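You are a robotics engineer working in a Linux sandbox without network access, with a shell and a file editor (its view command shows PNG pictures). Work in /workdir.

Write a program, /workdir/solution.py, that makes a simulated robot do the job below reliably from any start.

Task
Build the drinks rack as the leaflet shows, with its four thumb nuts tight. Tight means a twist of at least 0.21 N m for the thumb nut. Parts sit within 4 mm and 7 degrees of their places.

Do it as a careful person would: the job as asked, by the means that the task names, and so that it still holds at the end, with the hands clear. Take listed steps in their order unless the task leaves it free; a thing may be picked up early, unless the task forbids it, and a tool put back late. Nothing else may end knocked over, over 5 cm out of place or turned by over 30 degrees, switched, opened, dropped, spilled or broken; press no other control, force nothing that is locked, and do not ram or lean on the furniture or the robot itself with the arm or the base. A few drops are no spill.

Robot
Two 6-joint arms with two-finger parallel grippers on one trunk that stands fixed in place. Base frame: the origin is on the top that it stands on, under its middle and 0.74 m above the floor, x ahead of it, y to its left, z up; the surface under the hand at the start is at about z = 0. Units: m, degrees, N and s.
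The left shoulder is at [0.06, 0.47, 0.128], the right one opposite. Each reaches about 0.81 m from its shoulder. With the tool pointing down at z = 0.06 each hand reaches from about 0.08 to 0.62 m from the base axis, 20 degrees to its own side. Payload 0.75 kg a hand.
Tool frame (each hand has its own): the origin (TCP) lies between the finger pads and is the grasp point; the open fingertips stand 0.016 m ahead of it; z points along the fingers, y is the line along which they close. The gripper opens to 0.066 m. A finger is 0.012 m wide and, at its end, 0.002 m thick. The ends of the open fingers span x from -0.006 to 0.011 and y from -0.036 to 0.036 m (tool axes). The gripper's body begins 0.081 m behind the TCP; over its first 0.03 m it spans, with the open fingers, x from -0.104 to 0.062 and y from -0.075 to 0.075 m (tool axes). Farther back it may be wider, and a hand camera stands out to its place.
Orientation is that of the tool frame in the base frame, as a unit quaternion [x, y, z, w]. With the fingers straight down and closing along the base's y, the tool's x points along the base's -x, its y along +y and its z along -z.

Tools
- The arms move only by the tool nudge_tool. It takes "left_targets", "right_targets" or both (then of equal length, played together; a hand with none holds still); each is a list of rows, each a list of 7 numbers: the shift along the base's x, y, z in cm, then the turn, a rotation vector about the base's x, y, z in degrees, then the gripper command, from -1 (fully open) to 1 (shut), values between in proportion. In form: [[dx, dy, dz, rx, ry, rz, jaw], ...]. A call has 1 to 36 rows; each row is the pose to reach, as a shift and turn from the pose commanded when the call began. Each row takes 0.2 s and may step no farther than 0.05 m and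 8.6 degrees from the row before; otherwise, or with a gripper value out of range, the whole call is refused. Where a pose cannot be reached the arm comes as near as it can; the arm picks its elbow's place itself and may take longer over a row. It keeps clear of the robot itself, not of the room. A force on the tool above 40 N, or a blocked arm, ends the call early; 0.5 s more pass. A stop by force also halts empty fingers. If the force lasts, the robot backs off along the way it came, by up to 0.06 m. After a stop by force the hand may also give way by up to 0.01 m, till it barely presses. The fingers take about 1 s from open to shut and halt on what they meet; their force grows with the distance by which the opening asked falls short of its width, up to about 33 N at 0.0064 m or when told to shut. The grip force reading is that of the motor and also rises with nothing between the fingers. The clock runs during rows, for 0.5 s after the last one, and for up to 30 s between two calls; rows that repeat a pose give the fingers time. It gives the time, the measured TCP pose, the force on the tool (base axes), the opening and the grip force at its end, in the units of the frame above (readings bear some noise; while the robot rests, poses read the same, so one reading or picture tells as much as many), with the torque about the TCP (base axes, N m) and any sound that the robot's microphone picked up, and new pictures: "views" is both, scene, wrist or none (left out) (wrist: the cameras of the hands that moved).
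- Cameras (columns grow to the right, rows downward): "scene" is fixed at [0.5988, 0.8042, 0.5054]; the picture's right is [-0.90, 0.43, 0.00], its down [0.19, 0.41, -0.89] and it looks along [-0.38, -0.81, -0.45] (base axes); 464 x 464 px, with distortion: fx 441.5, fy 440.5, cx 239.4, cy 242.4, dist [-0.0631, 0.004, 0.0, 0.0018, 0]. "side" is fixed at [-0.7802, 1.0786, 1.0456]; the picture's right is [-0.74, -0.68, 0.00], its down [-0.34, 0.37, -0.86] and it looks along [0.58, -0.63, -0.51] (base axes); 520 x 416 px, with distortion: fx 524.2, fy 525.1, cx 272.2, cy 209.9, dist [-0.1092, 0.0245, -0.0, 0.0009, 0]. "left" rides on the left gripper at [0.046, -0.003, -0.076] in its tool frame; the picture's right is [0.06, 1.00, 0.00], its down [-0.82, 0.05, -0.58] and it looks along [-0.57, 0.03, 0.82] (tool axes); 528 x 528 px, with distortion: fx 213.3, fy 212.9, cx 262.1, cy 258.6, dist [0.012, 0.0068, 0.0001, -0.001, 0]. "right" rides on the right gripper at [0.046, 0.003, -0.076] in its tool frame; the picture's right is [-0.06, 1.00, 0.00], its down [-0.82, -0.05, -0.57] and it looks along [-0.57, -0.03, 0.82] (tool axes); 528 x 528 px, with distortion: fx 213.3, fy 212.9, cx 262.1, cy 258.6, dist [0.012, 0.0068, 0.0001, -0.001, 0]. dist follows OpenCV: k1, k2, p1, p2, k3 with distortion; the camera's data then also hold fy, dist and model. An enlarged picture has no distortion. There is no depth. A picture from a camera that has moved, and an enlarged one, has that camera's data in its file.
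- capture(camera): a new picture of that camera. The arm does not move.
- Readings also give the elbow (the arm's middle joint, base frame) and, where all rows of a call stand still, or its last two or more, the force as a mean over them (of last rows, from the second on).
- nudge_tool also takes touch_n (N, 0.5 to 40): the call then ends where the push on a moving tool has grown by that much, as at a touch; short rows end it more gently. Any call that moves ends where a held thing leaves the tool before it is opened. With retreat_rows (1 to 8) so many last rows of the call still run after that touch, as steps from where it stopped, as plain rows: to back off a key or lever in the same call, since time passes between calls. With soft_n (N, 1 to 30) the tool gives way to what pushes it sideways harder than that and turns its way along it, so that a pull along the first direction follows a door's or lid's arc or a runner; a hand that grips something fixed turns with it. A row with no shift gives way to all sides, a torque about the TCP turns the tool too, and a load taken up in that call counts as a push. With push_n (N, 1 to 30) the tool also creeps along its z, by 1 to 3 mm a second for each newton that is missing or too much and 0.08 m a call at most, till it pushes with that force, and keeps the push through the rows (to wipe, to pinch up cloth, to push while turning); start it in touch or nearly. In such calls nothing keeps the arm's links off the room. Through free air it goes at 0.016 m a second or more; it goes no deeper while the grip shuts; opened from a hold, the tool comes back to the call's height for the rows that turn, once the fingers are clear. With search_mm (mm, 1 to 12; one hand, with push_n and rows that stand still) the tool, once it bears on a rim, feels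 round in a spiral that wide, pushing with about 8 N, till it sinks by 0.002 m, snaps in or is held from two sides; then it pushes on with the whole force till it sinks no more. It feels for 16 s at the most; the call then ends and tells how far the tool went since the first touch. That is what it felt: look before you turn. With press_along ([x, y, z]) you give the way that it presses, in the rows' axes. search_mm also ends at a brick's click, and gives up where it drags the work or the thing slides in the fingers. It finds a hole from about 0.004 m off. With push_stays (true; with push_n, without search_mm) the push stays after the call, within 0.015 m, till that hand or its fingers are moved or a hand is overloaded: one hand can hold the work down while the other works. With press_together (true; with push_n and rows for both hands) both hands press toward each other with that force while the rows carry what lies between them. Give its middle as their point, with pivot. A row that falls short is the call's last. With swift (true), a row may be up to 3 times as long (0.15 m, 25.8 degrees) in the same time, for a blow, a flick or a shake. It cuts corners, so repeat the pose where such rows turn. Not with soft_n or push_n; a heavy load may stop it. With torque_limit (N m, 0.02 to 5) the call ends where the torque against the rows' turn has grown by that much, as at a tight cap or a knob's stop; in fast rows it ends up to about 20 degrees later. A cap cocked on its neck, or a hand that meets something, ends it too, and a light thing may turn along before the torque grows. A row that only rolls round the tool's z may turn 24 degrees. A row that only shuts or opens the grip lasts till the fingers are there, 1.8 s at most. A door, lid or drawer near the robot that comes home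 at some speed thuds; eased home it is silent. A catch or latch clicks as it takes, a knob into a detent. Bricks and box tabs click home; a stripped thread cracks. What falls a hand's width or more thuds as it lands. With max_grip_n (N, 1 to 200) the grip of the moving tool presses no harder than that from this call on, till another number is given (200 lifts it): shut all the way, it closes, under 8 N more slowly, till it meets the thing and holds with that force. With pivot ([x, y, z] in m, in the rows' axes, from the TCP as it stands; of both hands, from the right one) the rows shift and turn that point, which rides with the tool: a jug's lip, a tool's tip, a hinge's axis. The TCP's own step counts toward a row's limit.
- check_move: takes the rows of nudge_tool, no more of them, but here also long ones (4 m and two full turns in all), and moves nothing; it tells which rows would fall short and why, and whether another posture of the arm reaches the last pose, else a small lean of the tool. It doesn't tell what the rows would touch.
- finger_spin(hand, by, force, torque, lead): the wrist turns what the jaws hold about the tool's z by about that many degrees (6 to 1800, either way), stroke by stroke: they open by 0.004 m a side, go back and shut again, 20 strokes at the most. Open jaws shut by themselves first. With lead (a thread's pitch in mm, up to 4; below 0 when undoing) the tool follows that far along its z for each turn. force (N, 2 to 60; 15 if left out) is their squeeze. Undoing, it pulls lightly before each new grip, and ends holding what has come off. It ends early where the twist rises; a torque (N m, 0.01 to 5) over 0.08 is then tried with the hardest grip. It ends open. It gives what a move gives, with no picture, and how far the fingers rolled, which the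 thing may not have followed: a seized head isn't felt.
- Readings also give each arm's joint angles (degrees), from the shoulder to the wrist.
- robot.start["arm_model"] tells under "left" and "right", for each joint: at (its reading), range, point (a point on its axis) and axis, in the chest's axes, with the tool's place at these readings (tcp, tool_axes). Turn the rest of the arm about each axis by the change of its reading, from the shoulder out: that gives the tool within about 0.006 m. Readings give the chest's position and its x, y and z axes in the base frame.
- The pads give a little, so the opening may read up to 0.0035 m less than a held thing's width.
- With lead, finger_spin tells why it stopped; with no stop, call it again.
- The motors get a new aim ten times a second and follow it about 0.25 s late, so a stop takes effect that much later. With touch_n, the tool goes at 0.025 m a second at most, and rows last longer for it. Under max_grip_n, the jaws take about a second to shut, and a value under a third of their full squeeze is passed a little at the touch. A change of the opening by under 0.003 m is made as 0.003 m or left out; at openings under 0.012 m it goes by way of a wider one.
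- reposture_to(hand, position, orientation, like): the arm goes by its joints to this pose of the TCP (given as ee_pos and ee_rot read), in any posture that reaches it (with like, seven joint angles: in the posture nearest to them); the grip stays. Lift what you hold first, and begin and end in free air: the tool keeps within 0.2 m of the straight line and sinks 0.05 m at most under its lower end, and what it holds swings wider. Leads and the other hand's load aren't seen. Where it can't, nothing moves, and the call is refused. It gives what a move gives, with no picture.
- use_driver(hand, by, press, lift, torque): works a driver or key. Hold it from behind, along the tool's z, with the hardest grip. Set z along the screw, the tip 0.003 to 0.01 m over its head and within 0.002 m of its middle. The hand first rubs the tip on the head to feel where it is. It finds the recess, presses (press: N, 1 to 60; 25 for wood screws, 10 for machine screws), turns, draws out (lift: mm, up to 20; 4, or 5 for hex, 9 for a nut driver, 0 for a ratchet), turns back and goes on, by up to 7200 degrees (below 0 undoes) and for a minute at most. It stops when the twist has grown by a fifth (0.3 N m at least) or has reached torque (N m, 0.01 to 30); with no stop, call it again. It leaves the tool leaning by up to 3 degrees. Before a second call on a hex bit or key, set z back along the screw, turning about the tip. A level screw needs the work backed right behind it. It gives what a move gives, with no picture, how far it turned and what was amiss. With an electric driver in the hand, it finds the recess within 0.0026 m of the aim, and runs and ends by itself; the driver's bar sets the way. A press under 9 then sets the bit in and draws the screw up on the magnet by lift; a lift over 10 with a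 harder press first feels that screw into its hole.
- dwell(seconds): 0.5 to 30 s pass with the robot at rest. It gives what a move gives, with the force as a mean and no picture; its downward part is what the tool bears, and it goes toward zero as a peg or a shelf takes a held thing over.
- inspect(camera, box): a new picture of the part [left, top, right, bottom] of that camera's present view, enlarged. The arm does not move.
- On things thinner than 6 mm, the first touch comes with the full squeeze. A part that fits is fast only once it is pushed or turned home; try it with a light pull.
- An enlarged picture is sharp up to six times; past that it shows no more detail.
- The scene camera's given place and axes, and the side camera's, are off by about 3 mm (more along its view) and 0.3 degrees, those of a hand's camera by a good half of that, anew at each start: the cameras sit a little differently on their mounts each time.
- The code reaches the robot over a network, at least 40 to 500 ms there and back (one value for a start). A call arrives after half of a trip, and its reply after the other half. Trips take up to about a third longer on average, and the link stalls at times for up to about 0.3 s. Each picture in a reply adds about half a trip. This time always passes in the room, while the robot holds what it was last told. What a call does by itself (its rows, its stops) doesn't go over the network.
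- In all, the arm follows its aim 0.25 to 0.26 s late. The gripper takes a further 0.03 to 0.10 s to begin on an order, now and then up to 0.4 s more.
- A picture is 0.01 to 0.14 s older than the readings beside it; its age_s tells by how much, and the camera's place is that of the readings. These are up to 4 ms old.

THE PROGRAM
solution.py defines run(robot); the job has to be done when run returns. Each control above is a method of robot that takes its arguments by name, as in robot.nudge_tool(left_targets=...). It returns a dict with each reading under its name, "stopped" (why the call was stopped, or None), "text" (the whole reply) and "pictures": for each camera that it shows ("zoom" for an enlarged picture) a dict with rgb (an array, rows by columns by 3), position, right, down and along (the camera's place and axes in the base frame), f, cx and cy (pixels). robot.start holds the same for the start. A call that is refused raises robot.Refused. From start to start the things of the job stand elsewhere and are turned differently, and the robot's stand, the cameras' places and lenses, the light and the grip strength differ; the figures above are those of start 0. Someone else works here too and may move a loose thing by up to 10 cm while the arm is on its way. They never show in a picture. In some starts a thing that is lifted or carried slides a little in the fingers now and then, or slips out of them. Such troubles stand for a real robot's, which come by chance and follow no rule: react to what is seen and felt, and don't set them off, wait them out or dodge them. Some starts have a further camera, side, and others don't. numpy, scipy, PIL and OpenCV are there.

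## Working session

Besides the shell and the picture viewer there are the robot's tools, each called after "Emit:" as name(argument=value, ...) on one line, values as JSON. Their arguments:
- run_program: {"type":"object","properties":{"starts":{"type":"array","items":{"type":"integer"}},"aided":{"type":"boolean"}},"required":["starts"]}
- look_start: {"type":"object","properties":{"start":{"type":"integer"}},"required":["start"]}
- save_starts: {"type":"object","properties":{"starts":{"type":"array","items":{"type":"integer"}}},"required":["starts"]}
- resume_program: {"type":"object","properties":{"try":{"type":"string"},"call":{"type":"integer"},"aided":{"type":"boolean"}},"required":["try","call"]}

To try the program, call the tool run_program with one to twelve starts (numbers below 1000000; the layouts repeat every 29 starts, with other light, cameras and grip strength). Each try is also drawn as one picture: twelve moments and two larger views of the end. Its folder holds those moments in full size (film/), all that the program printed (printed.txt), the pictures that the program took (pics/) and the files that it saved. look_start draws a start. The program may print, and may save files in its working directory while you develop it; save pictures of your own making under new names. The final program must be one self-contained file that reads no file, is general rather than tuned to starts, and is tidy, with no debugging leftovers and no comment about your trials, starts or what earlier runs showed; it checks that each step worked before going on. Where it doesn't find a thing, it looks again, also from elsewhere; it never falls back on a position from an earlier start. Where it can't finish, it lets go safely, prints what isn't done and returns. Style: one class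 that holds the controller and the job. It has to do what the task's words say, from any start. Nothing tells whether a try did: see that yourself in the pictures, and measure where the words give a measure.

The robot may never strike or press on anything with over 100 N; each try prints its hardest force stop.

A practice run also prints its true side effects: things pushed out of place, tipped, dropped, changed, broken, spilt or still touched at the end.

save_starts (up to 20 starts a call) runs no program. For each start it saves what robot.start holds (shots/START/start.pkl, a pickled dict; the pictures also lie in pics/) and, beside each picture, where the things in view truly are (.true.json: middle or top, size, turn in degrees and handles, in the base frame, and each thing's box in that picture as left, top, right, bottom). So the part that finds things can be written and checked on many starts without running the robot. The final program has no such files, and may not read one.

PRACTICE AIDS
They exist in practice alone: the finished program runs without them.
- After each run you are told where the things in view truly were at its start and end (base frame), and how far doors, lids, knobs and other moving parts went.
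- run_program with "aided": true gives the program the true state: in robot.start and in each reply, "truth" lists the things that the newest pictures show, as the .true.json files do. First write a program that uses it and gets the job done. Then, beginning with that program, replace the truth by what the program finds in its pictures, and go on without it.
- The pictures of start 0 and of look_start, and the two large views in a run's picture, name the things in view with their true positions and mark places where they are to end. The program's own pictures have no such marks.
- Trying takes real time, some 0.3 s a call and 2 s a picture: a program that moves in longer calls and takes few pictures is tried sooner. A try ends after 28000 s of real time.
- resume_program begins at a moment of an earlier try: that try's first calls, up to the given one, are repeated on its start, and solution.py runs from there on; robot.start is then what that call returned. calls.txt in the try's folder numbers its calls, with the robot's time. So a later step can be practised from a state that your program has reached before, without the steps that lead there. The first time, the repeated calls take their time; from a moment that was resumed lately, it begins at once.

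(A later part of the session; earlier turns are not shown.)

```bash
cd /workdir; cut -c1-200 runs/039_start16/out.txt | grep -v -E "^\s*(fit|match)" | head -200
```

```text
   8.5 #5   pic1 left arm score 0.98 n 60 surprise 1.9 [ 0.03  0.16  3.72 -0.05  0.   -0.06] 
   8.5 #6   peak base 0.70311713 0.36200000000000043 0.24400000000000088 92.0
   8.5 #6   pic2 left base score 0.60 n 589 surprise 0.7 [-0.1  -1.98  0.61  0.34 -0.63  1.54] 
   8.5 #6   pic2 left base score 0.55 n 594 surprise 1.2 [ 5.17 -1.4   0.02  0.29 -0.69  1.5 ] 
   8.5 #6   pic2 left deck score 0.83 n 670 surprise 0.7 [-0.01 -2.05  0.63  0.46 -0.75  1.47] 
   8.5 #6   pic2 left deck score 0.64 n 621 surprise 0.8 [-0.22 -2.13  0.53  0.4  -0.94  1.36] 
   8.5 #6   pic2 left deck score 0.83 n 670 surprise 0.7 [-0.01 -2.05  0.63  0.46 -0.75  1.47] 
  13.8 #8   pic3 left deck score 0.82 n 580 surprise 0.9 [5.24 6.62 3.79 0.24 0.31 0.28] 
  13.8 #8   peak base 0.69401455 0.37000000000000044 0.24000000000000088 92.0
  13.8 #8   peak base 0.5740792 0.36200000000000043 -0.06399999999999939 0.0
  13.8 #8   pic3 left base score 0.85 n 423 surprise 0.5 [-2.04  1.04  0.47 -0.05 -0.12  0.06] 
  13.8 #8   pic3 left base score 0.62 n 362 surprise 0.4 [-1.83  1.17  0.59 -0.06 -0.08  0.04] 
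  13.8 #8   pic3 left base score 0.85 n 423 surprise 0.5 [-2.04  1.04  0.47 -0.05 -0.12  0.06] 
  18.6 #10   pic4 left base score 0.78 n 540 surprise 1.3 [ 2.32 -0.52 -0.64 -0.04  0.17  0.17] 
  18.6 #10   pic4 left deck score 0.79 n 391 surprise 0.5 [ 0.36 -0.08 -0.04 -0.01 -0.02  0.04] 
  18.6 #10   peak tray 0.53584474 0.38200000000000045 -0.3839999999999997 0.0
  18.6 #10   pic4 left tray score 0.81 n 416 surprise 1.2 [ 0.27  5.59  5.57  0.   -0.12  0.02] 
  18.6 #10   pic4 left tray score 0.38 n 415 surprise 3.3 [-19.94   4.27   5.     0.03  -0.38   0.32] 
  18.6 #10   pic4 left tray score 0.81 n 416 surprise 1.2 [ 0.27  5.59  5.57  0.   -0.12  0.02] 
  18.6 #10   pic4 left leaflet score 1.00 n 80 surprise 0.6 [-0.76  2.86  2.88 -0.1  -0.06  0.05] 
  18.6 #10   pic4 left leaflet score 0.89 n 87 surprise 7.4 [58.73  6.11  4.82 -0.09  0.03  0.08] REJECT
  18.6 #10   pic4 left leaflet score 1.00 n 80 surprise 3.7 [29.02  4.52  3.93 -0.09 -0.05  0.06] 
  18.6 #10   pic4 left leaflet score 1.00 n 80 surprise 3.8 [-30.6    1.24   1.76  -0.12  -0.02   0.06] 
  18.6 #10   pic4 left leaflet score 0.66 n 58 surprise 2.7 [-19.69   5.05   5.29  -0.35  -0.63   0.6 ] 
  18.6 #10   pic4 left leaflet score 0.71 n 34 surprise 2.0 [-8.89  9.66  9.93 -0.07 -1.39  1.35] REJECT
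  18.6 #11   pic5 left red score 0.98 n 92 surprise 2.1 [-2.61 -1.92 -1.98 -0.14  3.35 -3.75] 
  18.6 #11     cover 0.48 1.0 [482.01  60.97   0.  ] False
  18.6 #11   pic5 left red score 0.98 n 92 surprise 3.1 [ -2.61  -1.91  -1.98  -0.25  10.4  -10.78] 
  18.6 #11     cover 0.46 1.0 [482.01  60.97   0.  ] False
  18.6 #11   pic5 left red score 0.26 n 91 surprise 0.8 [ 0.03 -1.34 -1.27 -0.15  0.63 -0.73] REJECT
  18.6 #11     cover 0.45 0.0 [469.08  52.15  17.8 ] False
  18.6 #11   pic5 left red score 0.69 n 89 surprise 2.0 [ 1.02 -0.88 -0.8  -0.64 -3.61  3.44] REJECT
  18.6 #11     cover 0.45 0.0 [463.7   61.84  17.8 ] False
  18.6 #11   pic5 left red score 0.19 n 99 surprise 0.6 [ 0.38 -0.76 -0.8  -0.04 -0.62  0.55] REJECT
  18.6 #11     cover 0.38 0.0 [479.43  43.25   5.8 ] False
  18.6 #11   pic5 left red score 0.24 n 83 surprise 0.8 [ 0.52  0.72  0.72  0.02  2.3  -2.34] REJECT
  18.6 #11     cover 0.37 0.0 [496.58  44.75   5.8 ] False
  18.6 #11   pic5 left red score 0.98 n 92 surprise 2.1 [-2.61 -1.92 -1.98 -0.14  3.35 -3.75] 
  18.6 #11 FOUND red [479.19  63.56  -0.01] 1.0
  18.6 #11   TRUTH red est-true [ 3.26 -1.41 -0.01] yaw 0.0 tilt 0.3 0
  18.6 #12   pic6 left orange score 0.59 n 126 surprise 2.7 [ 0.92 -0.51 -0.76 -1.11 -3.42  2.88] REJECT
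  18.6 #12     cover 0.76 0.0 [121.53 152.7   17.8 ] False
  18.6 #12   pic6 left orange score 0.81 n 129 surprise 1.2 [ 1.   -0.76 -0.5   0.06 -2.59  3.09] 
  18.6 #12     cover 0.76 1.0 [133.32 152.46   0.  ] False
  18.6 #12   pic6 left orange score 0.63 n 126 surprise 1.9 [ 0.77  0.28  0.1  -0.79  3.07 -3.51] 
  18.6 #12     cover 0.69 0.0 [121.76 156.51  17.8 ] False
  18.6 #12   pic6 left orange score 0.82 n 129 surprise 1.3 [-0.21 -0.83 -0.54 -0.08  4.48 -3.96] 
  18.6 #12     cover 0.67 1.0 [134.52 152.46   0.  ] False
  18.6 #12   pic6 left orange score 0.81 n 129 surprise 1.2 [ 1.   -0.76 -0.5   0.06 -2.59  3.09] 
  18.6 #12 FOUND orange [134.23 153.56  -0.02] 1.0
  18.6 #12   TRUTH orange est-true [ 2.15 -1.44 -0.02] yaw -0.0 tilt 0.3 0
  18.6 #13   pic7 left yellow score 0.98 n 65 surprise 1.5 [-0.14  0.05  0.17 -0.72  3.14 -3.24] 
  18.6 #13     cover 0.86 1.0 [479.73 -91.34   0.  ] False
  18.6 #13   pic7 left yellow score 0.98 n 65 surprise 1.7 [-0.05 -0.78 -0.61 -0.63 -3.82  3.72] 
  18.6 #13     cover 0.79 1.0 [479.73 -92.54   0.  ] False
  18.6 #13   pic7 left yellow score 0.43 n 65 surprise 1.6 [-0.62 -1.11 -1.39 -0.17  5.93 -6.06] REJECT
  18.6 #13     cover 0.79 0.0 [464.55 -84.99  17.8 ] False
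  18.6 #13   pic7 left yellow score 0.45 n 65 surprise 0.5 [-0.65 -0.2  -0.39  0.   -0.57  0.42] REJECT
  18.6 #13     cover 0.75 0.0 [463.87 -86.31  17.8 ] False
  18.6 #13   pic7 left yellow score 0.98 n 65 surprise 1.5 [-0.14  0.05  0.17 -0.72  3.14 -3.24] 
  18.6 #13 FOUND yellow [479.59 -91.56  -0.03] 1.0
  18.6 #13   TRUTH yellow est-true [ 3.59 -1.39 -0.03] yaw -0.5 tilt 0.6 0
  18.6 #14   pic8 left nut score 0.82 n 82 surprise 1.1 [-1.42  0.08  0.68  0.13 -2.54  2.76] 
  18.6 #14     cover 0.88 1.0 [169.34  66.51   0.05] False
  18.6 #14   pic8 left nut score 0.82 n 82 surprise 1.1 [-1.42  0.08  0.68  0.13 -2.54  2.76] 
  18.6 #14 FOUND nut [167.58  65.93  -0.02] 1.0
  18.6 #15   pic9 left nut score 0.77 n 75 surprise 0.8 [-1.23 -0.46  0.08 -0.05 -1.91  2.07] 
  18.6 #15     cover 0.79 1.0 [39.94 76.17  0.05] False
  18.6 #15   pic9 left nut score 0.77 n 75 surprise 0.8 [-1.23 -0.46  0.08 -0.05 -1.91  2.07] 
  18.6 #15 FOUND nut [38.38 76.39  0.01] 1.0
  27.1 #17   pic10 left base score 0.85 n 447 surprise 0.7 [ 0.57 -0.6  -0.53  0.03  0.03  0.05] 
  27.1 #17   pic10 left deck score 0.89 n 707 surprise 1.8 [ 0.32 -0.26 -1.11  0.06  0.04  0.04] 
  27.1 #17   pic10 left tray score 0.84 n 494 surprise 0.6 [ 0.27  0.1  -0.59 -0.04  0.04 -0.1 ] 
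  27.1 #18   pic11 left blue score 0.89 n 75 surprise 1.5 [ 0.73 -0.04 -0.61  0.35  1.68 -3.13] 
  27.1 #18     cover 0.84 0.0 [ 139.72 -105.72   17.8 ] False
  27.1 #18   pic11 left blue score 0.99 n 74 surprise 1.2 [ 0.9  -0.51 -0.83  0.02  1.64 -3.13] 
  27.1 #18     cover 0.83 1.0 [142.03 -93.99   0.  ] False
  27.1 #18   pic11 left blue score 0.85 n 73 surprise 1.6 [ 0.02  0.73  0.22  0.13 -3.73  4.72] 
  27.1 #18     cover 0.78 0.0 [142.32 -75.95  17.8 ] False
  27.1 #18   pic11 left blue score 1.00 n 74 surprise 1.5 [ 0.89 -0.5  -0.83 -0.02 -4.13  4.99] 
  27.1 #18     cover 0.76 1.0 [142.03 -93.99   0.  ] False
  27.1 #18   pic11 left blue score 0.99 n 74 surprise 1.2 [ 0.9  -0.51 -0.83  0.02  1.64 -3.13] 
  27.1 #18 FOUND blue [142.58 -92.92   0.03] 1.0
  27.1 #18   TRUTH blue est-true [ 0.68 -1.88  0.03] yaw -0.5 tilt 0.4 0
  27.1 #19   pic12 left purple score 1.00 n 47 surprise 1.0 [ 1.08 -0.75 -0.4  -0.38 -0.76  1.03] 
  27.1 #19     cover 0.78 1.0 [ 168.01 -352.59    0.  ] False
  27.1 #19   pic12 left purple score 1.00 n 47 surprise 2.1 [ 1.09 -0.76 -0.44 -0.41 -6.39  8.98] 
  27.1 #19     cover 0.75 1.0 [ 168.01 -352.59    0.  ] False
  27.1 #19   pic12 left purple score 0.53 n 47 surprise 1.1 [-1.86 -0.82 -0.58 -0.19 -0.28  0.6 ] REJECT
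  27.1 #19     cover 0.72 0.0 [ 159.65 -356.65   17.8 ] False
  27.1 #19   pic12 left purple score 0.51 n 47 surprise 1.6 [ 0.29 -1.23 -0.98 -0.13 -3.47  4.99] REJECT
  27.1 #19     cover 0.7 0.0 [ 157.8 -358.4   17.8] False
  27.1 #19   pic12 left purple score 1.00 n 47 surprise 1.0 [ 1.08 -0.75 -0.4  -0.38 -0.76  1.03] 
  27.1 #19 FOUND purple [ 168.71 -351.35   -0.04] 1.0
  27.1 #19   TRUTH purple est-true [-1.32 -3.26 -0.04] yaw -0.3 tilt 0.4 0
  27.1 #20   pic13 left nut score 0.00 n 13 surprise 0.0 [0. 0. 0. 0. 0. 0.] REJECT
  27.1 #20     cover 0.6 1.0 [276.38 175.08   0.05] False
  33.9 #22   pic14 left base score 0.87 n 523 surprise 1.5 [ 1.56 -0.61 -2.13  0.1   0.22  0.07] 
  33.9 #22   pic14 left deck score 0.83 n 549 surprise 1.0 [ 0.49 -0.29 -0.08  0.04 -0.    0.06] 
  33.9 #23   pic15 left green score 0.89 n 95 surprise 1.6 [ 0.61 -0.66 -0.23  0.1  -1.81  4.49] 
  33.9 #23     cover 0.75 1.0 [256.3  399.93   0.  ] False
  33.9 #23   pic15 left green score 0.75 n 93 surprise 2.0 [ 1.4   0.17  0.16 -0.24 -3.39  4.35] 
  33.9 #23     cover 0.72 0.0 [253.87 382.87  17.8 ] False
  33.9 #23   pic15 left green score 0.75 n 93 surprise 2.2 [ 1.97  1.48  1.01 -0.15  1.62 -4.24] 
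  33.9 #23     cover 0.72 0.0 [252.54 384.74  17.8 ] False
  33.9 #23   pic15 left green score 0.88 n 95 surprise 1.6 [ 0.14  0.29  0.32  0.1   3.17 -4.14] 
  33.9 #23     cover 0.71 1.0 [257.5  399.93   0.  ] False
  33.9 #23   pic15 left green score 0.89 n 95 surprise 1.6 [ 0.61 -0.66 -0.23  0.1  -1.81  4.49] 
  33.9 #23 FOUND green [257.24 399.49  -0.  ] 1.0
  33.9 #23   TRUTH green est-true [ 3.16 -1.36 -0.  ] yaw -0.8 tilt 0.6 0
  42.5 #26   pic16 left base score 0.86 n 166 surprise 1.0 [-0.96 -1.23 -1.13  0.1  -0.13  0.04] 
  42.5 #26   pic16 left deck score 0.87 n 512 surprise 0.5 [-0.17  0.18 -0.09 -0.04 -0.    0.  ] 
  42.5 #27   pic17 left nut score 0.98 n 47 surprise 0.6 [ 0.37 -0.01  0.16 -0.07 -1.15  2.5 ] 
  42.5 #27     cover 0.87 1.0 [401.3  387.73   0.05] False
  42.5 #27   pic17 left nut score 0.98 n 47 surprise 0.6 [ 0.37 -0.01  0.16 -0.07 -1.15  2.5 ] 
  42.5 #27 FOUND nut [401.38 388.09   0.02] 1.0
  42.5 #28   pic18 left nut score 0.98 n 48 surprise 0.5 [ 0.02  0.83  0.42  0.04  0.23 -0.44] 
  42.5 #28     cover 0.88 1.0 [436.7  459.04   0.05] False
  42.5 #28   pic18 left nut score 0.98 n 48 surprise 0.5 [ 0.02  0.83  0.42  0.04  0.23 -0.44] 
  42.5 #28 FOUND nut [437.65 459.09   0.05] 1.0
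  49.3 #31   pic19 right arm score 0.82 n 66 surprise 1.2 [ 1.26 -0.9  -1.13 -0.01  0.07 -0.15] 
  49.3 #32   pic20 right base score 0.81 n 388 surprise 1.9 [-15.86  18.22  33.73  -2.17  -3.89   1.3 ] 
  49.3 #32   pic20 right tray score 0.79 n 1059 surprise 2.4 [ 1.32  2.1  -2.93 -0.26 -0.49 -0.37] 
  53.7 #34   pic21 right base score 0.83 n 600 surprise 1.8 [ 4.92 -2.28 -2.95 -0.28  0.17  0.23] 
  53.7 #34   pic21 right deck score 0.96 n 166 surprise 0.5 [-0.09  0.35 -0.08 -0.05 -0.05  0.03] 
  53.7 #34   pic21 right tray score 0.92 n 648 surprise 2.3 [-0.63  0.01 -1.93 -0.05 -0.17 -0.02] 
  58.1 #36   pic22 right base score 0.77 n 590 surprise 0.9 [-0.86  0.39  0.56 -0.09 -0.13 -0.02] 
  58.1 #36   pic22 right deck score 0.86 n 473 surprise 0.7 [-0.27 -0.44  0.35  0.08 -0.02  0.05] 
  61.2 #38   pic23 right base score 0.84 n 575 surprise 0.5 [-0.39 -0.66 -0.18  0.07 -0.03  0.  ] 
  61.2 #38   pic23 right deck score 0.90 n 431 surprise 0.4 [-0.3   0.01  0.12  0.01 -0.03  0.04] 
  61.2 #38   pic23 right tray score 0.96 n 97 surprise 1.1 [-0.07 -0.22 -0.26  0.02  0.07 -0.06] REJECT
  65.4 #40   pic24 right base score 0.85 n 657 surprise 1.0 [-1.29 -0.08 -0.47  0.04 -0.12 -0.07] 
  65.4 #40   pic24 right deck score 0.84 n 117 surprise 1.0 [-0.03 -0.64  0.13  0.01  0.01  0.06] 
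  65.4 #40   pic24 right tray score 0.86 n 453 surprise 0.9 [-0.03  0.44 -0.49 -0.    0.09  0.02] 
  65.4 #40 SAVED 40
  70.3 #42   pic25 right nut score 0.82 n 148 surprise 1.9 [ 0.78 -1.22  1.38 -0.05  2.23 -1.52] 
  72.5 #44   pic26 right nut score 0.82 n 148 surprise 1.1 [-0.38 -0.19  0.6  -0.19  1.42 -0.89] 
  75.7 #47   lined up [ 1.71  0.25 -1.06  0.03 -0.01 -0.32]
  79.6 #51   lined up [-0.05 -0.47 -1.22 -0.21  0.07 -0.05]
  82.3 #53   gripped 0.0266 23.0 [-0.7   1.81  1.24  0.41  0.19  0.11]
  84.9 #56   pic27 right nut score 0.78 n 175 surprise 0.5 [ 0.08  1.08  0.95 -0.84 -0.12  0.17] 
  84.9 #56   pic27 right nut score 0.78 n 174 surprise 1.7 [ 0.23  6.02 -2.43 -0.86 -0.11  0.23] 
  84.9 #56   in hand [ 0.62 -0.    0.69  0.04 -0.47  0.21]
  84.9 #56 DROP nut 25 (0.16, 110)
  94.4 #58   REPLY right None ['heard: thud']
  94.4 #58 the nut slipped out of the fingers
 103.7 #61 SAVED 61
 107.9 #63   pic28 left base score 0.71 n 294 surprise 0.8 [ 0.3   1.16 -0.23 -0.07  0.01 -0.06] 
 107.9 #63   pic28 left deck score 0.83 n 576 surprise 0.9 [ 0.24  0.09 -0.49 -0.02  0.01  0.05] 
 107.9 #63   pic28 left tray score 0.73 n 108 surprise 0.4 [-0.07 -0.23  0.15  0.02  0.    0.  ] 
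 107.9 #64   pic29 left nut score 0.78 n 128 surprise 1.4 [-0.04 -0.22  0.77 -0.29  1.23 -1.38] 
 107.9 #64     cover 0.93 -1.0 [249.37 364.78  16.05] False
 107.9 #64   pic29 left nut score 0.78 n 107 surprise 1.7 [-0.01 -2.71  4.33 -0.47  0.98 -1.59] 
 107.9 #64     cover 0.93 -1.0 [249.37 364.78  20.05] True
 107.9 #64   pic29 left nut score 0.73 n 113 surprise 1.5 [ 0.63  0.06  0.66 -0.12  4.2  -5.65] 
 107.9 #64     cover 0.9 1.0 [247.2  363.7    0.05] False
 107.9 #64   pic29 left nut score 0.94 n 83 surprise 2.8 [ 1.7  -3.77  7.3   0.03  0.92 -2.64] 
 107.9 #64     cover 0.9 1.0 [247.2  363.7    4.05] True
 107.9 #64   pic29 left nut score 0.94 n 83 surprise 2.8 [ 1.7  -3.77  7.3   0.03  0.92 -2.64] 
 107.9 #64 FOUND nut [249.14 364.3   -3.8 ] 1.0
 115.4 #66   pic30 left nut score 0.77 n 143 surprise 1.9 [-0.59 -2.16 -0.84 -0.52 -1.14  0.32] 
 115.4 #66   pic30 left nut score 0.57 n 190 surprise 2.2 [-0.61  0.54 -2.94 -1.18 -0.18 -0.01] 
 115.4 #66 EXAMINED nut [248.3  363.29  -4.64] [-0.  0.  1.]
 115.4 #66 STATE [248.3  363.29  -4.64] [-0.  0.  1.]
 115.4 #67 SAVED 67
 119.1 #69   pic31 left green score 1.00 n 118 surprise 1.9 [ 0.29  0.48 -2.25 -0.44  0.39  0.46] 
 119.1 #69   TRUTH green est-true [-0.15 -2.01  0.12] yaw -0.5 tilt 0.2 0
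 121.3 #71   pic32 left green score 0.98 n 121 surprise 0.7 [-0.13 -0.06 -0.75 -0.23  0.08  0.01] 
 121.3 #71   TRUTH green est-true [-0.22 -2.78  0.11] yaw -0.4 tilt 0.1 0
 124.4 #74   lined up [-0.15  0.17  0.29 -0.04 -0.09  0.01]
 127.1 #76   gripped 0.011 22.7 [ 0.95  1.56 -0.25  0.12 -0.04  0.23]
 129.5 #79   pic33 left green score 0.85 n 93 surprise 0.9 [-0.13  2.55  0.19 -2.48 -0.12  0.01] 
 129.5 #79   TRUTH green est-true [-0.36 -3.65  1.44] yaw -0.4 tilt 2.4 0
 129.5 #79   in hand [-1.09 -0.01 -2.98 -0.05 -2.36  0.08]
 129.5 #79 DROP green 605 (0.16, 140)
 141.2 #81   REPLY left None ['heard: thud']
 141.2 #81 the green slipped out of the fingers
 149.6 #86 SAVED 86
 153.1 #88   pic34 left deck score 0.83 n 568 surprise 0.9 [-0.46  0.64 -0.36 -0.08 -0.04 -0.05] 
 153.1 #89   pic35 left nut score 0.00 n 82 surprise 0.0 [0. 0. 0. 0. 0. 0.] REJECT
 153.1 #89 GONE nut 1.0
 153.1 #90   pic36 left green score 0.33 n 115 surprise 1.6 [ 3.04 -0.01 -0.12 -0.09 -2.08  2.94] REJECT
 153.1 #90     cover 0.61 1.0 [315.97 464.07   0.  ] False
 153.1 #90   pic36 left green score 0.56 n 115 surprise 1.9 [ -4.51  -4.34  -1.71 -13.4   15.85  10.95] REJECT
 153.1 #90     cover 0.61 1.0 [315.97 464.07   4.  ] True
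 153.1 #90   pic36 left green score 0.33 n 116 surprise 1.9 [ 3.04 -0.   -0.14 -0.03  3.66 -5.19] REJECT
 153.1 #90     cover 0.59 1.0 [315.97 464.07   0.  ] False
 153.1 #90   pic36 left green score 0.51 n 115 surprise 2.5 [ -4.87  -4.18  -2.39 -14.94  20.39   2.26] REJECT
 153.1 #90     cover 0.59 1.0 [315.97 464.07   4.  ] True
 153.1 #90   pic36 left green score 0.23 n 94 surprise 1.1 [-0.91  1.81  1.13  0.17 -2.54  3.63] REJECT
 153.1 #90     cover 0.58 0.0 [311.93 448.45  17.8 ] False
 153.1 #90   pic36 left green score 0.40 n 131 surprise 3.8 [ -4.88  -4.    -1.56 -12.4    3.75  12.08] REJECT
 153.1 #90     cover 0.58 0.0 [311.93 448.45  21.8 ] True
 153.1 #90   pic36 left green score 0.26 n 104 surprise 1.8 [-3.21  1.25  0.88  0.12 -1.88  2.93] REJECT
 153.1 #90     cover 0.58 0.0 [307.   446.73  17.8 ] False
 153.1 #90   pic36 left green score 0.53 n 59 surprise 3.6 [ -2.49   0.99  -9.65 -25.54  21.04  16.53] REJECT
 153.1 #90     cover 0.58 0.0 [307.   446.73  21.8 ] True
 153.1 #90   pic36 left green score 0.96 n 100 surprise 2.3 [ 0.31  0.89 -0.18 -0.57  3.11 -4.77] 
 153.1 #90     cover 0.57 0.0 [337.28 455.75   5.8 ] False
 153.1 #90   pic36 left green score 0.96 n 100 surprise 1.0 [-0.69 -0.73  0.82 -1.46  1.98 -5.54] 
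```

```bash
cd /workdir; cat dev/geom.py dev/shapes.py dev/sight.py
```

```text
from contextlib import suppress
from functools import cache
from heapq import heappop, heappush
from itertools import islice, product, takewhile, zip_longest
from types import SimpleNamespace as Record

import cv2
import numpy as np
from scipy.spatial import ConvexHull
from scipy.spatial.distance import cdist
from scipy.spatial.transform import Rotation

MM, DEG = 1e-3, np.pi / 180
UP = np.array([0., 0., 1.])


# ---------------------------------------------------------------- poses

def unit(vectors):
    return vectors / (np.linalg.norm(vectors, axis=-1, keepdims=True) + 1e-12)


def turn(vector):
    return cv2.Rodrigues(np.asarray(vector, float))[0]


def turn_of(matrix):
    return Rotation.from_matrix(matrix[:3, :3]).as_rotvec()


def pose(place=(0, 0, 0), axes=None):
    T = np.eye(4)
    T[:3, 3] = place
    if axes is not None:
        T[:3, :3] = axes
    return T


def spin(axis, angle):
    """Rotation matrix about the x, y or z axis (0, 1, 2)."""
    R, i, j = np.eye(3), (axis + 1) % 3, (axis + 2) % 3
    R[i, i] = R[j, j] = np.cos(angle)
    R[j, i] = np.sin(angle)
    R[i, j] = -R[j, i]
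    return R


def inverse(T):
    return pose(-T[:3, :3].T @ T[:3, 3], T[:3, :3].T)


def apply(T, points):
    return np.asarray(points) @ T[:3, :3].T + T[:3, 3]


def twist(step, centre=np.zeros(3)):
    """The motion that turns by step[3:] about centre and shifts by step[:3]."""
    R = turn(step[3:])
    return pose(centre - R @ centre + step[:3], R)


def untwist(T, centre=np.zeros(3)):
    return np.r_[apply(T, centre) - centre, turn_of(T)]


def raised(T, height):
    return pose(height * UP) @ T


def pointing(yaw, tilt):
    """Tool axes with the fingers down, then leaned forward by tilt and turned by yaw."""
    return spin(2, yaw) @ spin(1, np.pi - tilt)


# ---------------------------------------------------------------- arm

UPPER_ARM, FOREARM, HAND = np.array([.0596, 0, .3]), .3, .1998
TOOL_AXES = spin(1, np.pi / 2)
JOINT_AXES = (2, 1, 1, 0, 1, 0)


def links(q):
    """Frames of the six links and of the tool, from the shoulder."""
    frames, T = [], np.eye(4)
    for offset, axis, angle in zip((0, 0, UPPER_ARM, (FOREARM, 0, 0), 0, 0), JOINT_AXES, q):
        T = T @ pose(offset, spin(axis, angle))
        frames.append(T)
    return frames + [T @ pose((HAND, 0, 0), TOOL_AXES)]


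def joints_for(T):
    """Joint angles (elbow up) for a tool pose given from the shoulder, or None."""
    wrist, upper = T[:3, 3] - HAND * T[:3, 2], np.hypot(UPPER_ARM[0], UPPER_ARM[2])
    span = np.sqrt(wrist @ wrist)
    if not .1 < span < upper + FOREARM - 1e-4:
        return None
    waist, rise = np.arctan2(wrist[1], wrist[0]), np.arcsin(wrist[2] / span)
    shoulder = (np.arcsin((upper ** 2 + span ** 2 - FOREARM ** 2) / (2 * upper * span))
                - rise - np.arctan2(UPPER_ARM[0], UPPER_ARM[2]))
    slope = np.arccos((FOREARM ** 2 + span ** 2 - upper ** 2) / (2 * FOREARM * span)) - rise
    M = (spin(2, waist) @ spin(1, slope)).T @ T[:3, :3] @ TOOL_AXES.T
    return np.array([waist, shoulder, slope - shoulder, np.arctan2(M[1, 0], -M[2, 0]),
                     np.arccos(np.clip(M[0, 0], -1, 1)), np.arctan2(M[0, 1], M[0, 2])])


def jacobian(q):
    frames = links(q)
    axes = np.array([T[:3, axis] for T, axis in zip(frames, JOINT_AXES)])
    levers = frames[6][:3, 3] - np.array([T[:3, 3] for T in frames[:6]])
    return np.c_[np.cross(axes, levers), axes].T


def gravity(q):
    """Rough torque of the arm's own weight on each joint."""
    frames = links(q)
    torque = np.zeros(6)
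    for link, mass, centre in ((1, .8, (.02, 0, .226)), (2, .74, (.19, 0, 0)), (5, .8, (.09, 0, .015))):
        at = apply(frames[link], centre)
        for j in range(link + 1):
            lever, axis = at - frames[j][:3, 3], frames[j][:3, JOINT_AXES[j]]
            torque[j] += 9.81 * mass * (lever[0] * axis[1] - lever[1] * axis[0])
    return torque
from geom import *

# ---------------------------------------------------------------- shapes (lengths in mm)

COLOURS = dict(table=(97, 115, 102), plate=(160, 161, 173), card=(163, 159, 155), wood=(145, 126, 100),
               nut=(50, 50, 50), divider=(170, 117, 124), red=(160, 72, 62), orange=(165, 110, 52),
               yellow=(178, 158, 57), green=(69, 130, 76), blue=(57, 92, 142), purple=(108, 82, 138),
               post=(150, 150, 163), sign=(175, 168, 162), wall=(88, 88, 95), stud=(120, 118, 118),
               hole=(18, 18, 18), finger=(45, 45, 45), unknown=(np.nan,) * 3)


def solid(corners, colour, rounding=0.):
    """A convex solid: its face planes, and its edges with the two faces that meet in each."""
    corners = np.asarray(corners, float) * MM
    hull = ConvexHull(corners)
    _, first, face = np.unique(np.round(hull.equations, 6) + 0., axis=0, return_index=True, return_inverse=True)
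    face = face.ravel()
    edges = np.array([(*np.delete(triangle, k), face[i], face[j]) for i, triangle in enumerate(hull.simplices)
                      for k, j in enumerate(hull.neighbors[i]) if face[i] < face[j]])
    return Record(planes=hull.equations[first] * [1, 1, 1, -1], edges=corners[edges[:, :2]], faces=edges[:, 2:],
                  colours=np.tile(COLOURS[colour], (len(first), 1)), corners=corners,
                  rounding=np.full(len(edges), rounding * MM))


def block(x, y, size_x, size_y, foot, top, colour, rounding=0.):
    return [solid([(x + a * size_x / 2, y + b * size_y / 2, z) for a in (-1, 1) for b in (-1, 1)
                   for z in (foot, top)], colour, rounding)]


def disc(x, y, width, foot, top, colour, sides=12):
    radius = width / (1 + np.cos(np.pi / sides))
    return [solid([(x + radius * np.cos(a), y + radius * np.sin(a), z)
                   for a in np.arange(sides) * 2 * np.pi / sides for z in (foot, top)], colour)]


def spokes(*drums):
    """Bars that, set down four times at 45 degrees, fill eight-sided drums (width, foot, top)."""
    return [block(0, 0, width, .42 * width, foot, top, 'unknown') for width, foot, top in drums]


def socket(x, y, size_x, size_y, foot, height, rim=1.5, chamfer=2.):
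    """Four walls, 3 mm thick, with a chamfered mouth."""
    top = foot + height
    cut = ((0, foot), (0, top), (rim, top), (3, top - chamfer), (3, foot))
    return [solid([(x + a * (size_x / 2 - inset), y + b * (size_y / 2 - inset), z) for a, b in ends
                   for inset, z in cut], 'wall')
            for ends in (((-1, -1), (-1, 1)), ((1, -1), (1, 1)), ((-1, -1), (1, -1)), ((-1, 1), (1, 1)))]


def shape(*pieces):
    """Joins pieces (lists of solids) into one shape; each piece also gives one box to keep clear of."""
    solids = [s for piece in pieces for s in piece]
    counts = [len(s.planes) for s in solids]
    first = np.cumsum([0] + counts[:-1])
    bounds = np.array([(c.min(0), c.max(0)) for c in (np.concatenate([s.corners for s in p]) for p in pieces)])
    joined = {key: np.concatenate([vars(s)[key] for s in solids])
              for key in ('planes', 'edges', 'colours', 'corners', 'rounding')}
    return Record(**joined, faces=np.concatenate([s.faces + k for s, k in zip(solids, first)]), first=first,
                  owner=np.repeat(np.arange(len(solids)), counts), boxes=bounds,
                  low=bounds[:, 0].min(0), high=bounds[:, 1].max(0))


FLOOR = 18
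TAG_SLOTS = [(-63, y) for y in (86, 0, -86)]
DIVIDER_SLOTS = [(2, y) for y in (43, -43)]
CORNERS = [(56, 145), (-56, 145), (56, -145), (-56, -145)]
SIGN_SLOT = (64, 0)
TRAY_DIVIDERS = [(-110, y) for y in (78, 26, -26, -78)]
TRAY_POSTS = [(90, y) for y in (87, 29, -29, -87)]
BAYS = ([socket(*at, 19, 43, FLOOR, 8) for at in TAG_SLOTS] + [socket(*at, 87, 12, FLOOR, 12) for at in DIVIDER_SLOTS])
POST_MARKS = [block(0, 0, *size, z, z + 10, 'nut')[0] for z in range(25, 126, 20) for size in ((20.2, 6), (6, 20.2))]
SHAPES = dict(
    clutter=shape(block(400, 0, 500, 1100, 0, 190, 'unknown')),
    table=shape(block(300, 0, 900, 1400, -20, 0, 'table')),
    room=shape(block(300, -680, 1600, 100, 0, 900, 'unknown'), block(750, 0, 100, 1600, 0, 900, 'unknown'),
               block(400, 900, 700, 560, 0, 150, 'unknown')),
    base=shape(block(0, 0, 150, 324, 4, FLOOR, 'plate'), *BAYS,
               *[socket(*at, 26.8, 26.8, FLOOR, 28, 1, 3) for at in CORNERS]),
    deck=shape(block(0, 0, 150, 324, FLOOR - 3, FLOOR, 'plate'), *BAYS, socket(*SIGN_SLOT, 12, 157, FLOOR, 12),
               *[block(x, 0, 3, 324, 0, FLOOR - 3, 'plate') for x in (-73.5, 73.5)],
               *[disc(*at, 7.6, FLOOR - 3.05, FLOOR + .05, 'hole') for at in CORNERS]),
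    tray=shape(block(-25, 0, 290, 230, 0, 8, 'wood'), socket(0, 0, 13, 159, 8, 10),
               *[socket(*at, 89, 13, 8, 10) for at in TRAY_DIVIDERS],
               *[socket(*at, 28.8, 28.8, 8, 22, 1, 3) for at in TRAY_POSTS]),
    leaflet=shape(block(2, 0, 4, 428, 0, 306, 'card')),
    pedestal=shape(*spokes((200, 0, 9), (132, 9, 78), (108, 78, 165))),
    housing=shape(block(-135, 0, 140, 130, 0, 58, 'unknown')),
    foot=shape(*spokes((104, 0, 46), (84, 46, 62), (66, 62, 100))),
    mast=shape(disc(0, 0, 40, 0, 800, 'unknown', 8)),
    hand=shape(block(0, 0, 56, 152, -114, -80, 'unknown'), block(-65, 0, 100, 56, -140, -88, 'unknown'),
               block(46, 0, 40, 48, -108, -66, 'unknown'), disc(0, 0, 84, -245, -114, 'unknown', 8)),
    grasp=shape(block(3, 0, 18, 76, 0, 16, 'unknown')),
    divider=shape(block(0, 0, 80, 5, 0, 50, 'divider', 1)),
    post=shape(block(0, 0, 20, 20, 0, 150, 'post', 1) + POST_MARKS, disc(0, 0, 5.8, 150, 166, 'stud', 8)),
    sign=shape(block(0, 0, 5, 150, 0, 60, 'sign', .5)),
    nut=shape(disc(0, 0, 28.3, 4, 16, 'nut', 20) + disc(0, 0, 14, 0, 4, 'nut') + disc(0, 0, 6.7, -.05, 16.05, 'hole')),
    **{colour: shape(block(0, 0, 11.6, 35.6, 0, 30, colour, 1))
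       for colour in ('red', 'orange', 'yellow', 'green', 'blue', 'purple')})
KNUCKLE = [(x, y, 1) for x in (11.6, -5.8) for y in (1.3, 8.1)]
FINGER = [(KNUCKLE + [(x, y, z) for x, z in ((9, 16), (-2, 15.5)) for y in (0, 2.3)], 'finger'),
          (KNUCKLE + [(21, 5, -40), (21.5, 24, -42), (-21, 6.5, -61), (-21, 28, -61), (22, 5, -61), (22, 28, -61)],
           'unknown'),
          ([(x, y, z) for x, z in ((20, -42), (25, -44), (28, -50), (28, -60), (18, -82), (-22, -82), (-21, -61))
            for y in (4.5, 29)], 'unknown')]
FINGERS = {side: shape(*[[solid(np.array(corners) * [1, side, 1], colour)] for corners, colour in FINGER])
           for side in (-1, 1)}
from shapes import *

# ---------------------------------------------------------------- matching shapes to pictures
# A scene is a list of (shape, pose in the camera's frame).

POINT_GAP = 6
CONTRAST = np.array([[1 / 3, 1 / 3, 1 / 3], [1.2, -1.2, 0], [.7, .7, -1.4]], np.float32).T


def project(view, points):
    return points[..., :2] / points[..., 2:] * view.f + view.centre


def rays(view, pixels):
    pixels = np.asarray(pixels, float)
    return np.concatenate([(pixels - view.centre) / view.f, np.ones(pixels.shape[:-1] + (1,))], -1)


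def cast(scene, directions, up):
    """Depth, shaded colour and scene index of what each ray meets first."""
    count = len(directions)
    depth, colour, who = np.full(count, np.inf), np.full((count, 3), np.nan), np.full(count, -1)
    for k, (form, T) in enumerate(scene):
        eye, way = -T[:3, 3] @ T[:3, :3], directions @ T[:3, :3] + 1e-9
        a, b = (form.low - 1e-4 - eye) / way, (form.high + 1e-4 - eye) / way
        near, far = np.minimum(a, b).max(1), np.maximum(a, b).min(1)
        i = np.flatnonzero((near < far) & (far > 0) & (near < depth))
        if not len(i):
            continue
        slope = (way[i] @ form.planes[:, :3].T).astype(np.float32)
        slope[slope == 0] = 1e-12
        reach = (form.planes[:, 3] - form.planes[:, :3] @ eye).astype(np.float32) / slope
        entry = np.where(slope < 0, reach, -np.inf)
        near = np.maximum.reduceat(entry, form.first, 1)
        far = np.minimum.reduceat(np.where(slope < 0, np.inf, reach), form.first, 1)
        near[(near > far) | (near <= 0)] = np.inf
        hit = near.min(1) < depth[i]
        face = np.where(form.owner == near[hit].argmin(1)[:, None], entry[hit], -np.inf).argmax(1)
        light = .6 + .4 * np.clip(form.planes[face, :3] @ (up @ T[:3, :3]), 0, 1)
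        depth[i[hit]], colour[i[hit]], who[i[hit]] = near[hit].min(1), form.colours[face] * light[:, None], k
    return depth, colour, who


def outline(view, scene, which, most=2400):
    """Points on the edges of the shapes `which` that should show, with the contrast expected across each."""
    found = []
    for k in which:
        form, T = scene[k]
        front = (form.planes[:, :3] @ (-T[:3, 3] @ T[:3, :3]) > form.planes[:, 3])[form.faces]
        normals = form.planes[form.faces, :3] @ T[:3, :3].T
        bend = (normals[:, 0] * normals[:, 1]).sum(1)
        shown = front.any(1) & (~front.all(1) | (bend < .85))
        ends, crease, corner = apply(T, form.edges[shown]), front.all(1)[shown], normals[shown].sum(1)
        run = ends[:, 1] - ends[:, 0]
        outward = unit(np.where(crease[:, None], corner, np.cross(ends[:, 0], run)))
        outward *= np.sign((outward * corner).sum(1))[:, None]
        inset = form.rounding[shown, None] * (outward - corner / (1 + bend[shown, None]))
        count = np.linalg.norm(run, axis=1) * view.f / np.maximum(ends[:, :, 2].mean(1), .05) / POINT_GAP
        count = np.clip(count, 1, 150).astype(int)
        j = np.repeat(np.arange(len(ends)), count)
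        share = (np.arange(count.sum()) - np.repeat(np.cumsum(count) - count, count) + .5) / count[j]
        found.append(np.c_[ends[j, 0] + share[:, None] * run[j], run[j], inset[j], crease[j], np.full(len(j), k)])
    found = np.concatenate(found)
    found = found[found[:, 2] > .02]
    pixels = project(view, found[:, :3])
    inside = np.flatnonzero(((pixels > 3) & (pixels < view.size - 4)).all(1))
    inside = inside[np.linspace(0, len(inside) - 1, min(len(inside), most)).astype(int)]
    points, run, inset, crease, owner = np.split(found[inside], [3, 6, 9, 10], 1)
    pixels = pixels[inside]
    across = unit((project(view, points + 1e-3 * run) - pixels)[:, ::-1] * [-1, 1])
    depth, colour, who = cast(scene, rays(view, np.r_[pixels - 1.5 * across, pixels + 1.5 * across, pixels]), view.up)
    before, after, _ = np.log(colour.reshape(3, -1, 3) + 8)
    change = (after - before) @ CONTRAST
    strength = np.linalg.norm(change, axis=1)
    keep = ((depth.reshape(3, -1)[2] > points[:, 2] - 5e-4) & (strength > .15)
            & (who.reshape(3, -1)[:2] == owner[:, 0]).any(0))
    points = (points + inset)[keep]
    return Record(points=points, pixels=project(view, points), across=across[keep], change=unit(change[keep]),
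                  strength=np.maximum(strength[keep], .25), crease=crease[keep, 0] > 0)


def edge_peaks(view, edge, reach):
    """Offsets and weights of the matching colour steps across each outline point."""
    steps = np.arange(-reach - 3, reach + 4)
    along, profile = edge.across[:, ::-1] * [1, -1], 0
    for k in range(-2, 3):
        at = ((edge.pixels + k * along)[:, None] + steps[:, None] * edge.across[:, None]).astype(np.float32)
        profile = profile + cv2.remap(view.image, at[..., 0], at[..., 1], cv2.INTER_LINEAR,
                                      borderMode=cv2.BORDER_REPLICATE)
    rise = 2 * (profile[:, 3:-1] - profile[:, 1:-3]) / (profile[:, 4:] + profile[:, :-4])
    rise = np.einsum('psc,pc->ps', rise, edge.change @ CONTRAST.T)
    rise = np.maximum(rise, -rise * np.where(edge.crease, .7, .25)[:, None])
    a, b, c = rise[:, :-2], rise[:, 1:-1], rise[:, 2:]
    offset = steps[3:-3] + np.clip(.5 * (a - c) / np.minimum(a - 2 * b + c, -1e-6), -.5, .5)
    return offset, np.where((b >= a) & (b > c) & (b > .05), np.minimum(b / (.4 * edge.strength[:, None]), 1), 0)


def slide(view, edge, centre, doubt):
    """The likeliest pixels of the outline: each of a few bendings that doubt allows is slid over the picture."""
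    root = np.linalg.cholesky(doubt)
    motion = image_motion(view, edge.points, centre) @ root
    shift = motion.mean(0)
    reach = float(np.clip(3 * np.linalg.norm(shift, axis=1).max(), 6, 110))
    stride = max(1, round(reach / 18))
    _, sizes, modes = np.linalg.svd((motion - shift).reshape(-1, 6) / np.sqrt(len(motion)), full_matrices=False)
    counts = np.minimum((sizes[:2] / max(stride, 1.5)).astype(int), (3, 2))
    image = np.log(cv2.GaussianBlur(view.image, (0, 0), .7 * stride + .3)[::stride, ::stride]) @ CONTRAST
    reach = int(reach / stride)
    pad = reach + 40
    slopes = np.pad(np.dstack([cv2.Sobel(image, -1, 1, 0, scale=.25), cv2.Sobel(image, -1, 0, 1, scale=.25)]),
                    ((pad, pad), (pad, pad), (0, 0)))
    some = np.linspace(0, len(edge.pixels) - 1, min(len(edge.pixels), 150)).astype(int)
    weights = (np.c_[edge.change * edge.across[:, :1], edge.change * edge.across[:, 1:]]
               / (.25 * edge.strength[:, None]))[some].astype(np.float32)
    against = np.where(edge.crease[some], .6, -.3).astype(np.float32)
    moves = stride * np.dstack(np.meshgrid(*[np.arange(-reach, reach + 1)] * 2))
    spread = np.linalg.inv(shift @ shift.T + 9 * np.eye(2))
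    places = []
    for amounts in product(*[np.arange(-n, n + 1) * 2.6 / (n + .5) for n in counts]):
        pixels = project(view, apply(twist(root @ (amounts @ modes[:2]), centre), edge.points))
        cells = np.clip(np.round(pixels[some] / stride).astype(int) + pad, reach, len(slopes) - reach - 1)
        score = np.array([slopes[y - reach:y + reach + 1, x - reach:x + reach + 1] @ w
                          for (x, y), w in zip(cells, weights)]).clip(-1, 1)
        score = np.where(score > 0, score, -score * against[:, None, None]).mean(0)
        score -= .012 * (((moves @ spread) * moves).sum(2) + np.dot(amounts, amounts))
        best = np.unravel_index(score.argmax(), score.shape)
        places.append((score[best], pixels + moves[best]))
    return [pixels for _, pixels in sorted(places, key=lambda place: -place[0])[:4]]


def image_motion(view, points, centre):
    """How the pixels of points change with a twist about centre."""
    J = np.zeros((len(points), 2, 3))
    J[:, 0, 0] = J[:, 1, 1] = 1
    J[:, :, 2] = -points[:, :2] / points[:, 2:]
    J *= view.f / points[:, 2, None, None]
    return np.concatenate([J, np.cross((points - centre)[:, None], J)], 2)


def match(view, scene, which, centre, doubt):
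    """The twist about centre, of covariance doubt, that lays the shapes `which` on the picture.

    Also gives the information that the picture holds on it, and the share of the outline that was found."""
    prior, first = np.linalg.inv(doubt), outline(view, scene, which)
    best = Record(step=np.zeros(6), information=0 * prior, score=0., count=len(first.points), edge=first)
    if best.count < 12:
        return best
    J = image_motion(view, first.points, centre)
    reach = 3 * np.sqrt(np.einsum('pia,ab,pib->pi', J, doubt, J).mean(0).max())
    for goal in slide(view, first, centre, doubt) + [None] if reach > 8 else [None]:
        M, edge = np.eye(4), first
        for _ in range(3 * (goal is not None)):
            points = apply(M, first.points)
            J = image_motion(view, points, centre).reshape(-1, 6)
            pull = J.T @ (goal - project(view, points)).ravel() / len(points) - prior @ untwist(M, centre)
            M = twist(np.linalg.solve(J.T @ J / len(points) + prior, pull), centre) @ M
        for stage, widths in enumerate(((6, 4, 2.5) if reach > 8 else (4, 2.5), (2, 1.3, .8))):
            if stage or goal is not None:
                edge = outline(view, [(form, M @ T if k in which else T) for k, (form, T) in enumerate(scene)], which)
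            if len(edge.points) < 12:
                break
            rest, each = apply(inverse(M), edge.points), np.arange(len(edge.points))
            offset, quality = edge_peaks(view, edge, int(3 * widths[0]) + 1)
            for width in np.repeat(widths, 3):
                points = apply(M, rest)
                miss = offset - ((project(view, points) - edge.pixels) * edge.across).sum(1)[:, None]
                weight = quality / (1 + (miss / width) ** 2 / 2) ** 2
                miss, weight = miss[each, weight.argmax(1)], weight.max(1)
                J = (image_motion(view, points, centre) * edge.across[:, :, None]).sum(1)
                scaled = weight / (max(width, 1) ** 2 * max(1, len(weight) / 100))
                information = J.T @ (scaled[:, None] * J)
                pull = J.T @ (scaled * miss) - prior @ untwist(M, centre)
                M = twist(np.linalg.solve(information + prior, pull), centre) @ M
        else:
            edge.found = (np.abs(miss) < max(1.2, .35 * MM * view.f / points[:, 2].mean())) & (weight > .1)
            edge.at = project(view, apply(M, rest))
            if edge.found.mean() > best.score:
                best = Record(step=untwist(M, centre), information=information, score=edge.found.mean(),
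                              count=len(miss), edge=edge)
            if best.score > .8:
                break
    return best
```

```bash
cd /workdir; cut -c1-200 runs/039_start16/out.txt | tail -n +200 | grep -v -E "REJECT|cover"
```

```text
 153.1 #90   pic36 left green score 0.96 n 100 surprise 1.0 [-0.69 -0.73  0.82 -1.46  1.98 -5.54] 
 153.1 #90   pic36 left green score 0.98 n 98 surprise 2.9 [-0.1   0.19 -0.84  1.39 -2.11  2.93] 
 153.1 #90   pic36 left green score 0.94 n 104 surprise 1.5 [-0.26 -2.22  2.31  2.5   0.61  3.85] 
 153.1 #90   pic36 left green score 0.98 n 98 surprise 2.9 [-0.1   0.19 -0.84  1.39 -2.11  2.93] 
 153.1 #90 FOUND green [338.85 457.28   5.89] 0.02
 153.1 #90   TRUTH green est-true [1.11 0.28 0.23] yaw 5.7 tilt 88.7 90
 153.1 #91   pic37 left nut score 0.67 n 114 surprise 2.2 [ 2.85 -1.63 -1.06 -0.62 -1.56  1.65] 
 153.1 #91   pic37 left nut score 0.67 n 114 surprise 2.2 [ 2.85 -1.63 -1.06 -0.62 -1.56  1.65] 
 153.1 #91 FOUND nut [233.81 328.35   0.02] 1.0
 159.1 #93   pic38 left green score 0.80 n 259 surprise 2.7 [-1.12 -0.11 -1.   -1.83  1.46  0.56] 
 159.1 #93   letter -4.141794
 159.1 #93 EXAMINED green [311.2  467.64   6.47] [ 0.92 -0.39 -0.01]
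 159.1 #93 STATE [311.2  467.64   6.47] [ 0.92 -0.39 -0.01]
 159.1 #94 plan time 1.0761936339999991 True
 159.1 #94 PLAN green left right tilt 0 0.03 16.0 True [311.2  467.64   6.47] [140.  -0.   0.]
 164.6 #96   pic39 left green score 0.92 n 159 surprise 1.6 [-0.79 -0.94  0.25  2.99 -0.27  0.79] 
 164.6 #96   TRUTH green est-true [ 1.1  -1.62 -0.16] yaw -19.8 tilt 90.4 90
 166.8 #98   pic40 left green score 0.83 n 163 surprise 1.4 [-0.19  0.24 -0.72  0.18 -0.07 -0.03] 
 166.8 #98   TRUTH green est-true [ 0.94 -2.3   0.25] yaw -14.4 tilt 90.3 90
 169.9 #101   lined up [ 0.68  0.21 -0.25 -0.09 -0.1   0.13]
 172.8 #103   gripped 0.029 23.3 [ 0.03 -0.19  0.21 -0.05  0.06  0.22]
 175.2 #106   pic41 left green score 0.81 n 209 surprise 0.6 [0.13 0.94 0.14 0.17 0.24 0.01] 
 175.2 #106   TRUTH green est-true [ 0.56 -2.62  0.75] yaw -18.7 tilt 90.6 90
 175.2 #106   in hand [-1.02  0.13 -0.22 -0.19  0.11 -0.13]
 181.4 #108   pic42 left green score 0.75 n 207 surprise 1.0 [-0.07 -0.32 -0.33 -3.4  -0.32 -0.07] 
 181.4 #108   pic42 left green score 0.77 n 205 surprise 1.7 [-0.07  2.86 -5.19 -3.51 -0.28 -0.1 ] 
 181.4 #108   pic42 left green score 0.76 n 207 surprise 3.1 [ -0.05   6.08 -10.11  -3.44  -0.28  -0.06] 
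 181.4 #108   pic42 left green score 0.76 n 207 surprise 4.5 [ -0.03   9.28 -15.02  -3.46  -0.25  -0.05] 
 181.4 #108   TRUTH green est-true [-3.98 -1.87 -0.13] yaw 4.1 tilt 57.0 57
 181.4 #108   in hand [-0.4   0.08 -0.3  -0.08 -3.3  -0.02]
 187.3 #110   pic43 right green score 0.74 n 107 surprise 1.3 [-0.19 -0.87  1.52  1.28 -0.98  1.11] 
 187.3 #110   pic43 right green score 0.72 n 96 surprise 1.8 [ 2.94  3.96  1.61  1.25 -0.95  1.11] 
 187.3 #110   pic43 right green score 0.71 n 97 surprise 2.9 [ 6.08  8.93  1.36  1.23 -0.94  1.14] 
 187.3 #110   pic43 right green score 0.72 n 96 surprise 4.1 [ 9.21 13.8   1.34  1.22 -0.94  1.13] 
 187.3 #110   TRUTH green est-true [-2.49 -1.19 -0.01] yaw 0.5 tilt 57.1 57
 187.3 #110   in hand [-1.64  0.11  0.62 -0.12 -1.33  0.07]
 192.8 #112   pic44 right green score 0.74 n 73 surprise 1.8 [ 0.74  1.72  1.84 -0.31  0.39  0.22] 
 197.8 #116   lined up [ 1.05 -0.41  1.06  0.09  0.16  0.05]
 200.8 #118   gripped 0.035 23.1 [-0.62  0.86 -0.77 -0.04 -0.01  0.19]
 214.6 #124   pic45 right green score 0.74 n 166 surprise 0.4 [ 0.02  0.62 -1.34 -0.16 -0.09  0.07] 
 214.6 #124   pic45 right green score 0.75 n 166 surprise 2.0 [ 0.05  4.64 -7.07 -0.16 -0.08  0.07] 
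 214.6 #124   pic45 right green score 0.73 n 166 surprise 3.7 [  0.07   8.66 -12.77  -0.1   -0.09   0.07] 
 214.6 #124   pic45 right green score 0.62 n 166 surprise 4.9 [  0.87  12.1  -14.26   2.92  -0.62  -0.09] 
 214.6 #124   TRUTH green est-true [-3.21  0.19  1.81] yaw -0.1 tilt 0.3 0
 214.6 #124   in hand [ 0.17  0.03 -2.69  0.04 -0.2   0.11]
 217.8 #125   entered [ 0.11  1.24  2.32 -0.24 -0.11 -0.19] [0.6, 1.0, 6.0]
 219.2 #126   seated [-1.34  1.29  2.53 -0.11  0.46 -0.11] [1.4, 3.9, 0.6]
 219.2 #127   pic46 right green score 0.73 n 162 surprise 0.4 [ 0.02  0.05  0.18 -0.54  0.    0.1 ] 
 219.2 #127   pic46 right green score 0.74 n 157 surprise 1.8 [ 0.04  4.04 -5.58 -0.58 -0.03  0.13] 
 219.2 #127   pic46 right green score 0.71 n 155 surprise 3.5 [  0.06   8.03 -11.31  -0.57   0.     0.14] 
 219.2 #127   TRUTH green est-true [-3.52  0.68  2.  ] yaw -0.2 tilt 0.5 1
 219.2 #127   in hand [ 0.06  0.03 -2.58  0.02 -0.75  0.18]
 219.2 #127   short [-0.59  1.79  2.    0.42  0.29 -0.22]
 230.2 #132   pic47 right green score 0.94 n 200 surprise 1.6 [-0.17  1.15  0.2   0.26  1.86  1.01] 
 230.2 #132   pic47 right green score 0.92 n 201 surprise 3.3 [-0.44 -3.75  0.42  0.2   1.62  0.94] 
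 230.2 #132   TRUTH green est-true [-2.73 -0.95  0.63] yaw 1.6 tilt 1.1 0
 230.2 #132   placed [-0.05  0.27  0.63 -1.04 -0.44  1.64]
 230.2 #132 STATE [140.    -0.07   0.64] [0.02 0.01 1.  ]
 230.2 #133 SAVED 133
 242.0 #136   pic48 left nut score 0.52 n 148 surprise 2.3 [ 2.61 -0.16 -0.26 -0.82  5.51 -3.61] 
 244.2 #138 Traceback (most recent call last):
  File "solution.py", line 2139, in run
    if th.T is not None and th.T[2,2]>.7: drop(s,th,place,125); s.save(); stand(s,th,None); s.save()
                                          ~~~~^^^^^^^^^^^^^^^^
  File "solution.py", line 2113, in drop
    s.pick(arm,th,o.grip); room=s.obstacles(arm); best=[]
    ~~~~~~^^^^^^^^^^^^^^^
  File "solution.py", line 1697, in pick
    T = self.take(arm, thing, grip)
  File "solution.py", line 1683, in take
    self.locate(arm, thing)
    ~~~~~~~~~~~^^^^^^^^^^^^
  File "solution.py", line 1635, in locate
    raise RuntimeError(f'the {thing.kind} is not where it was')
RuntimeError: the nut is not where it was
```

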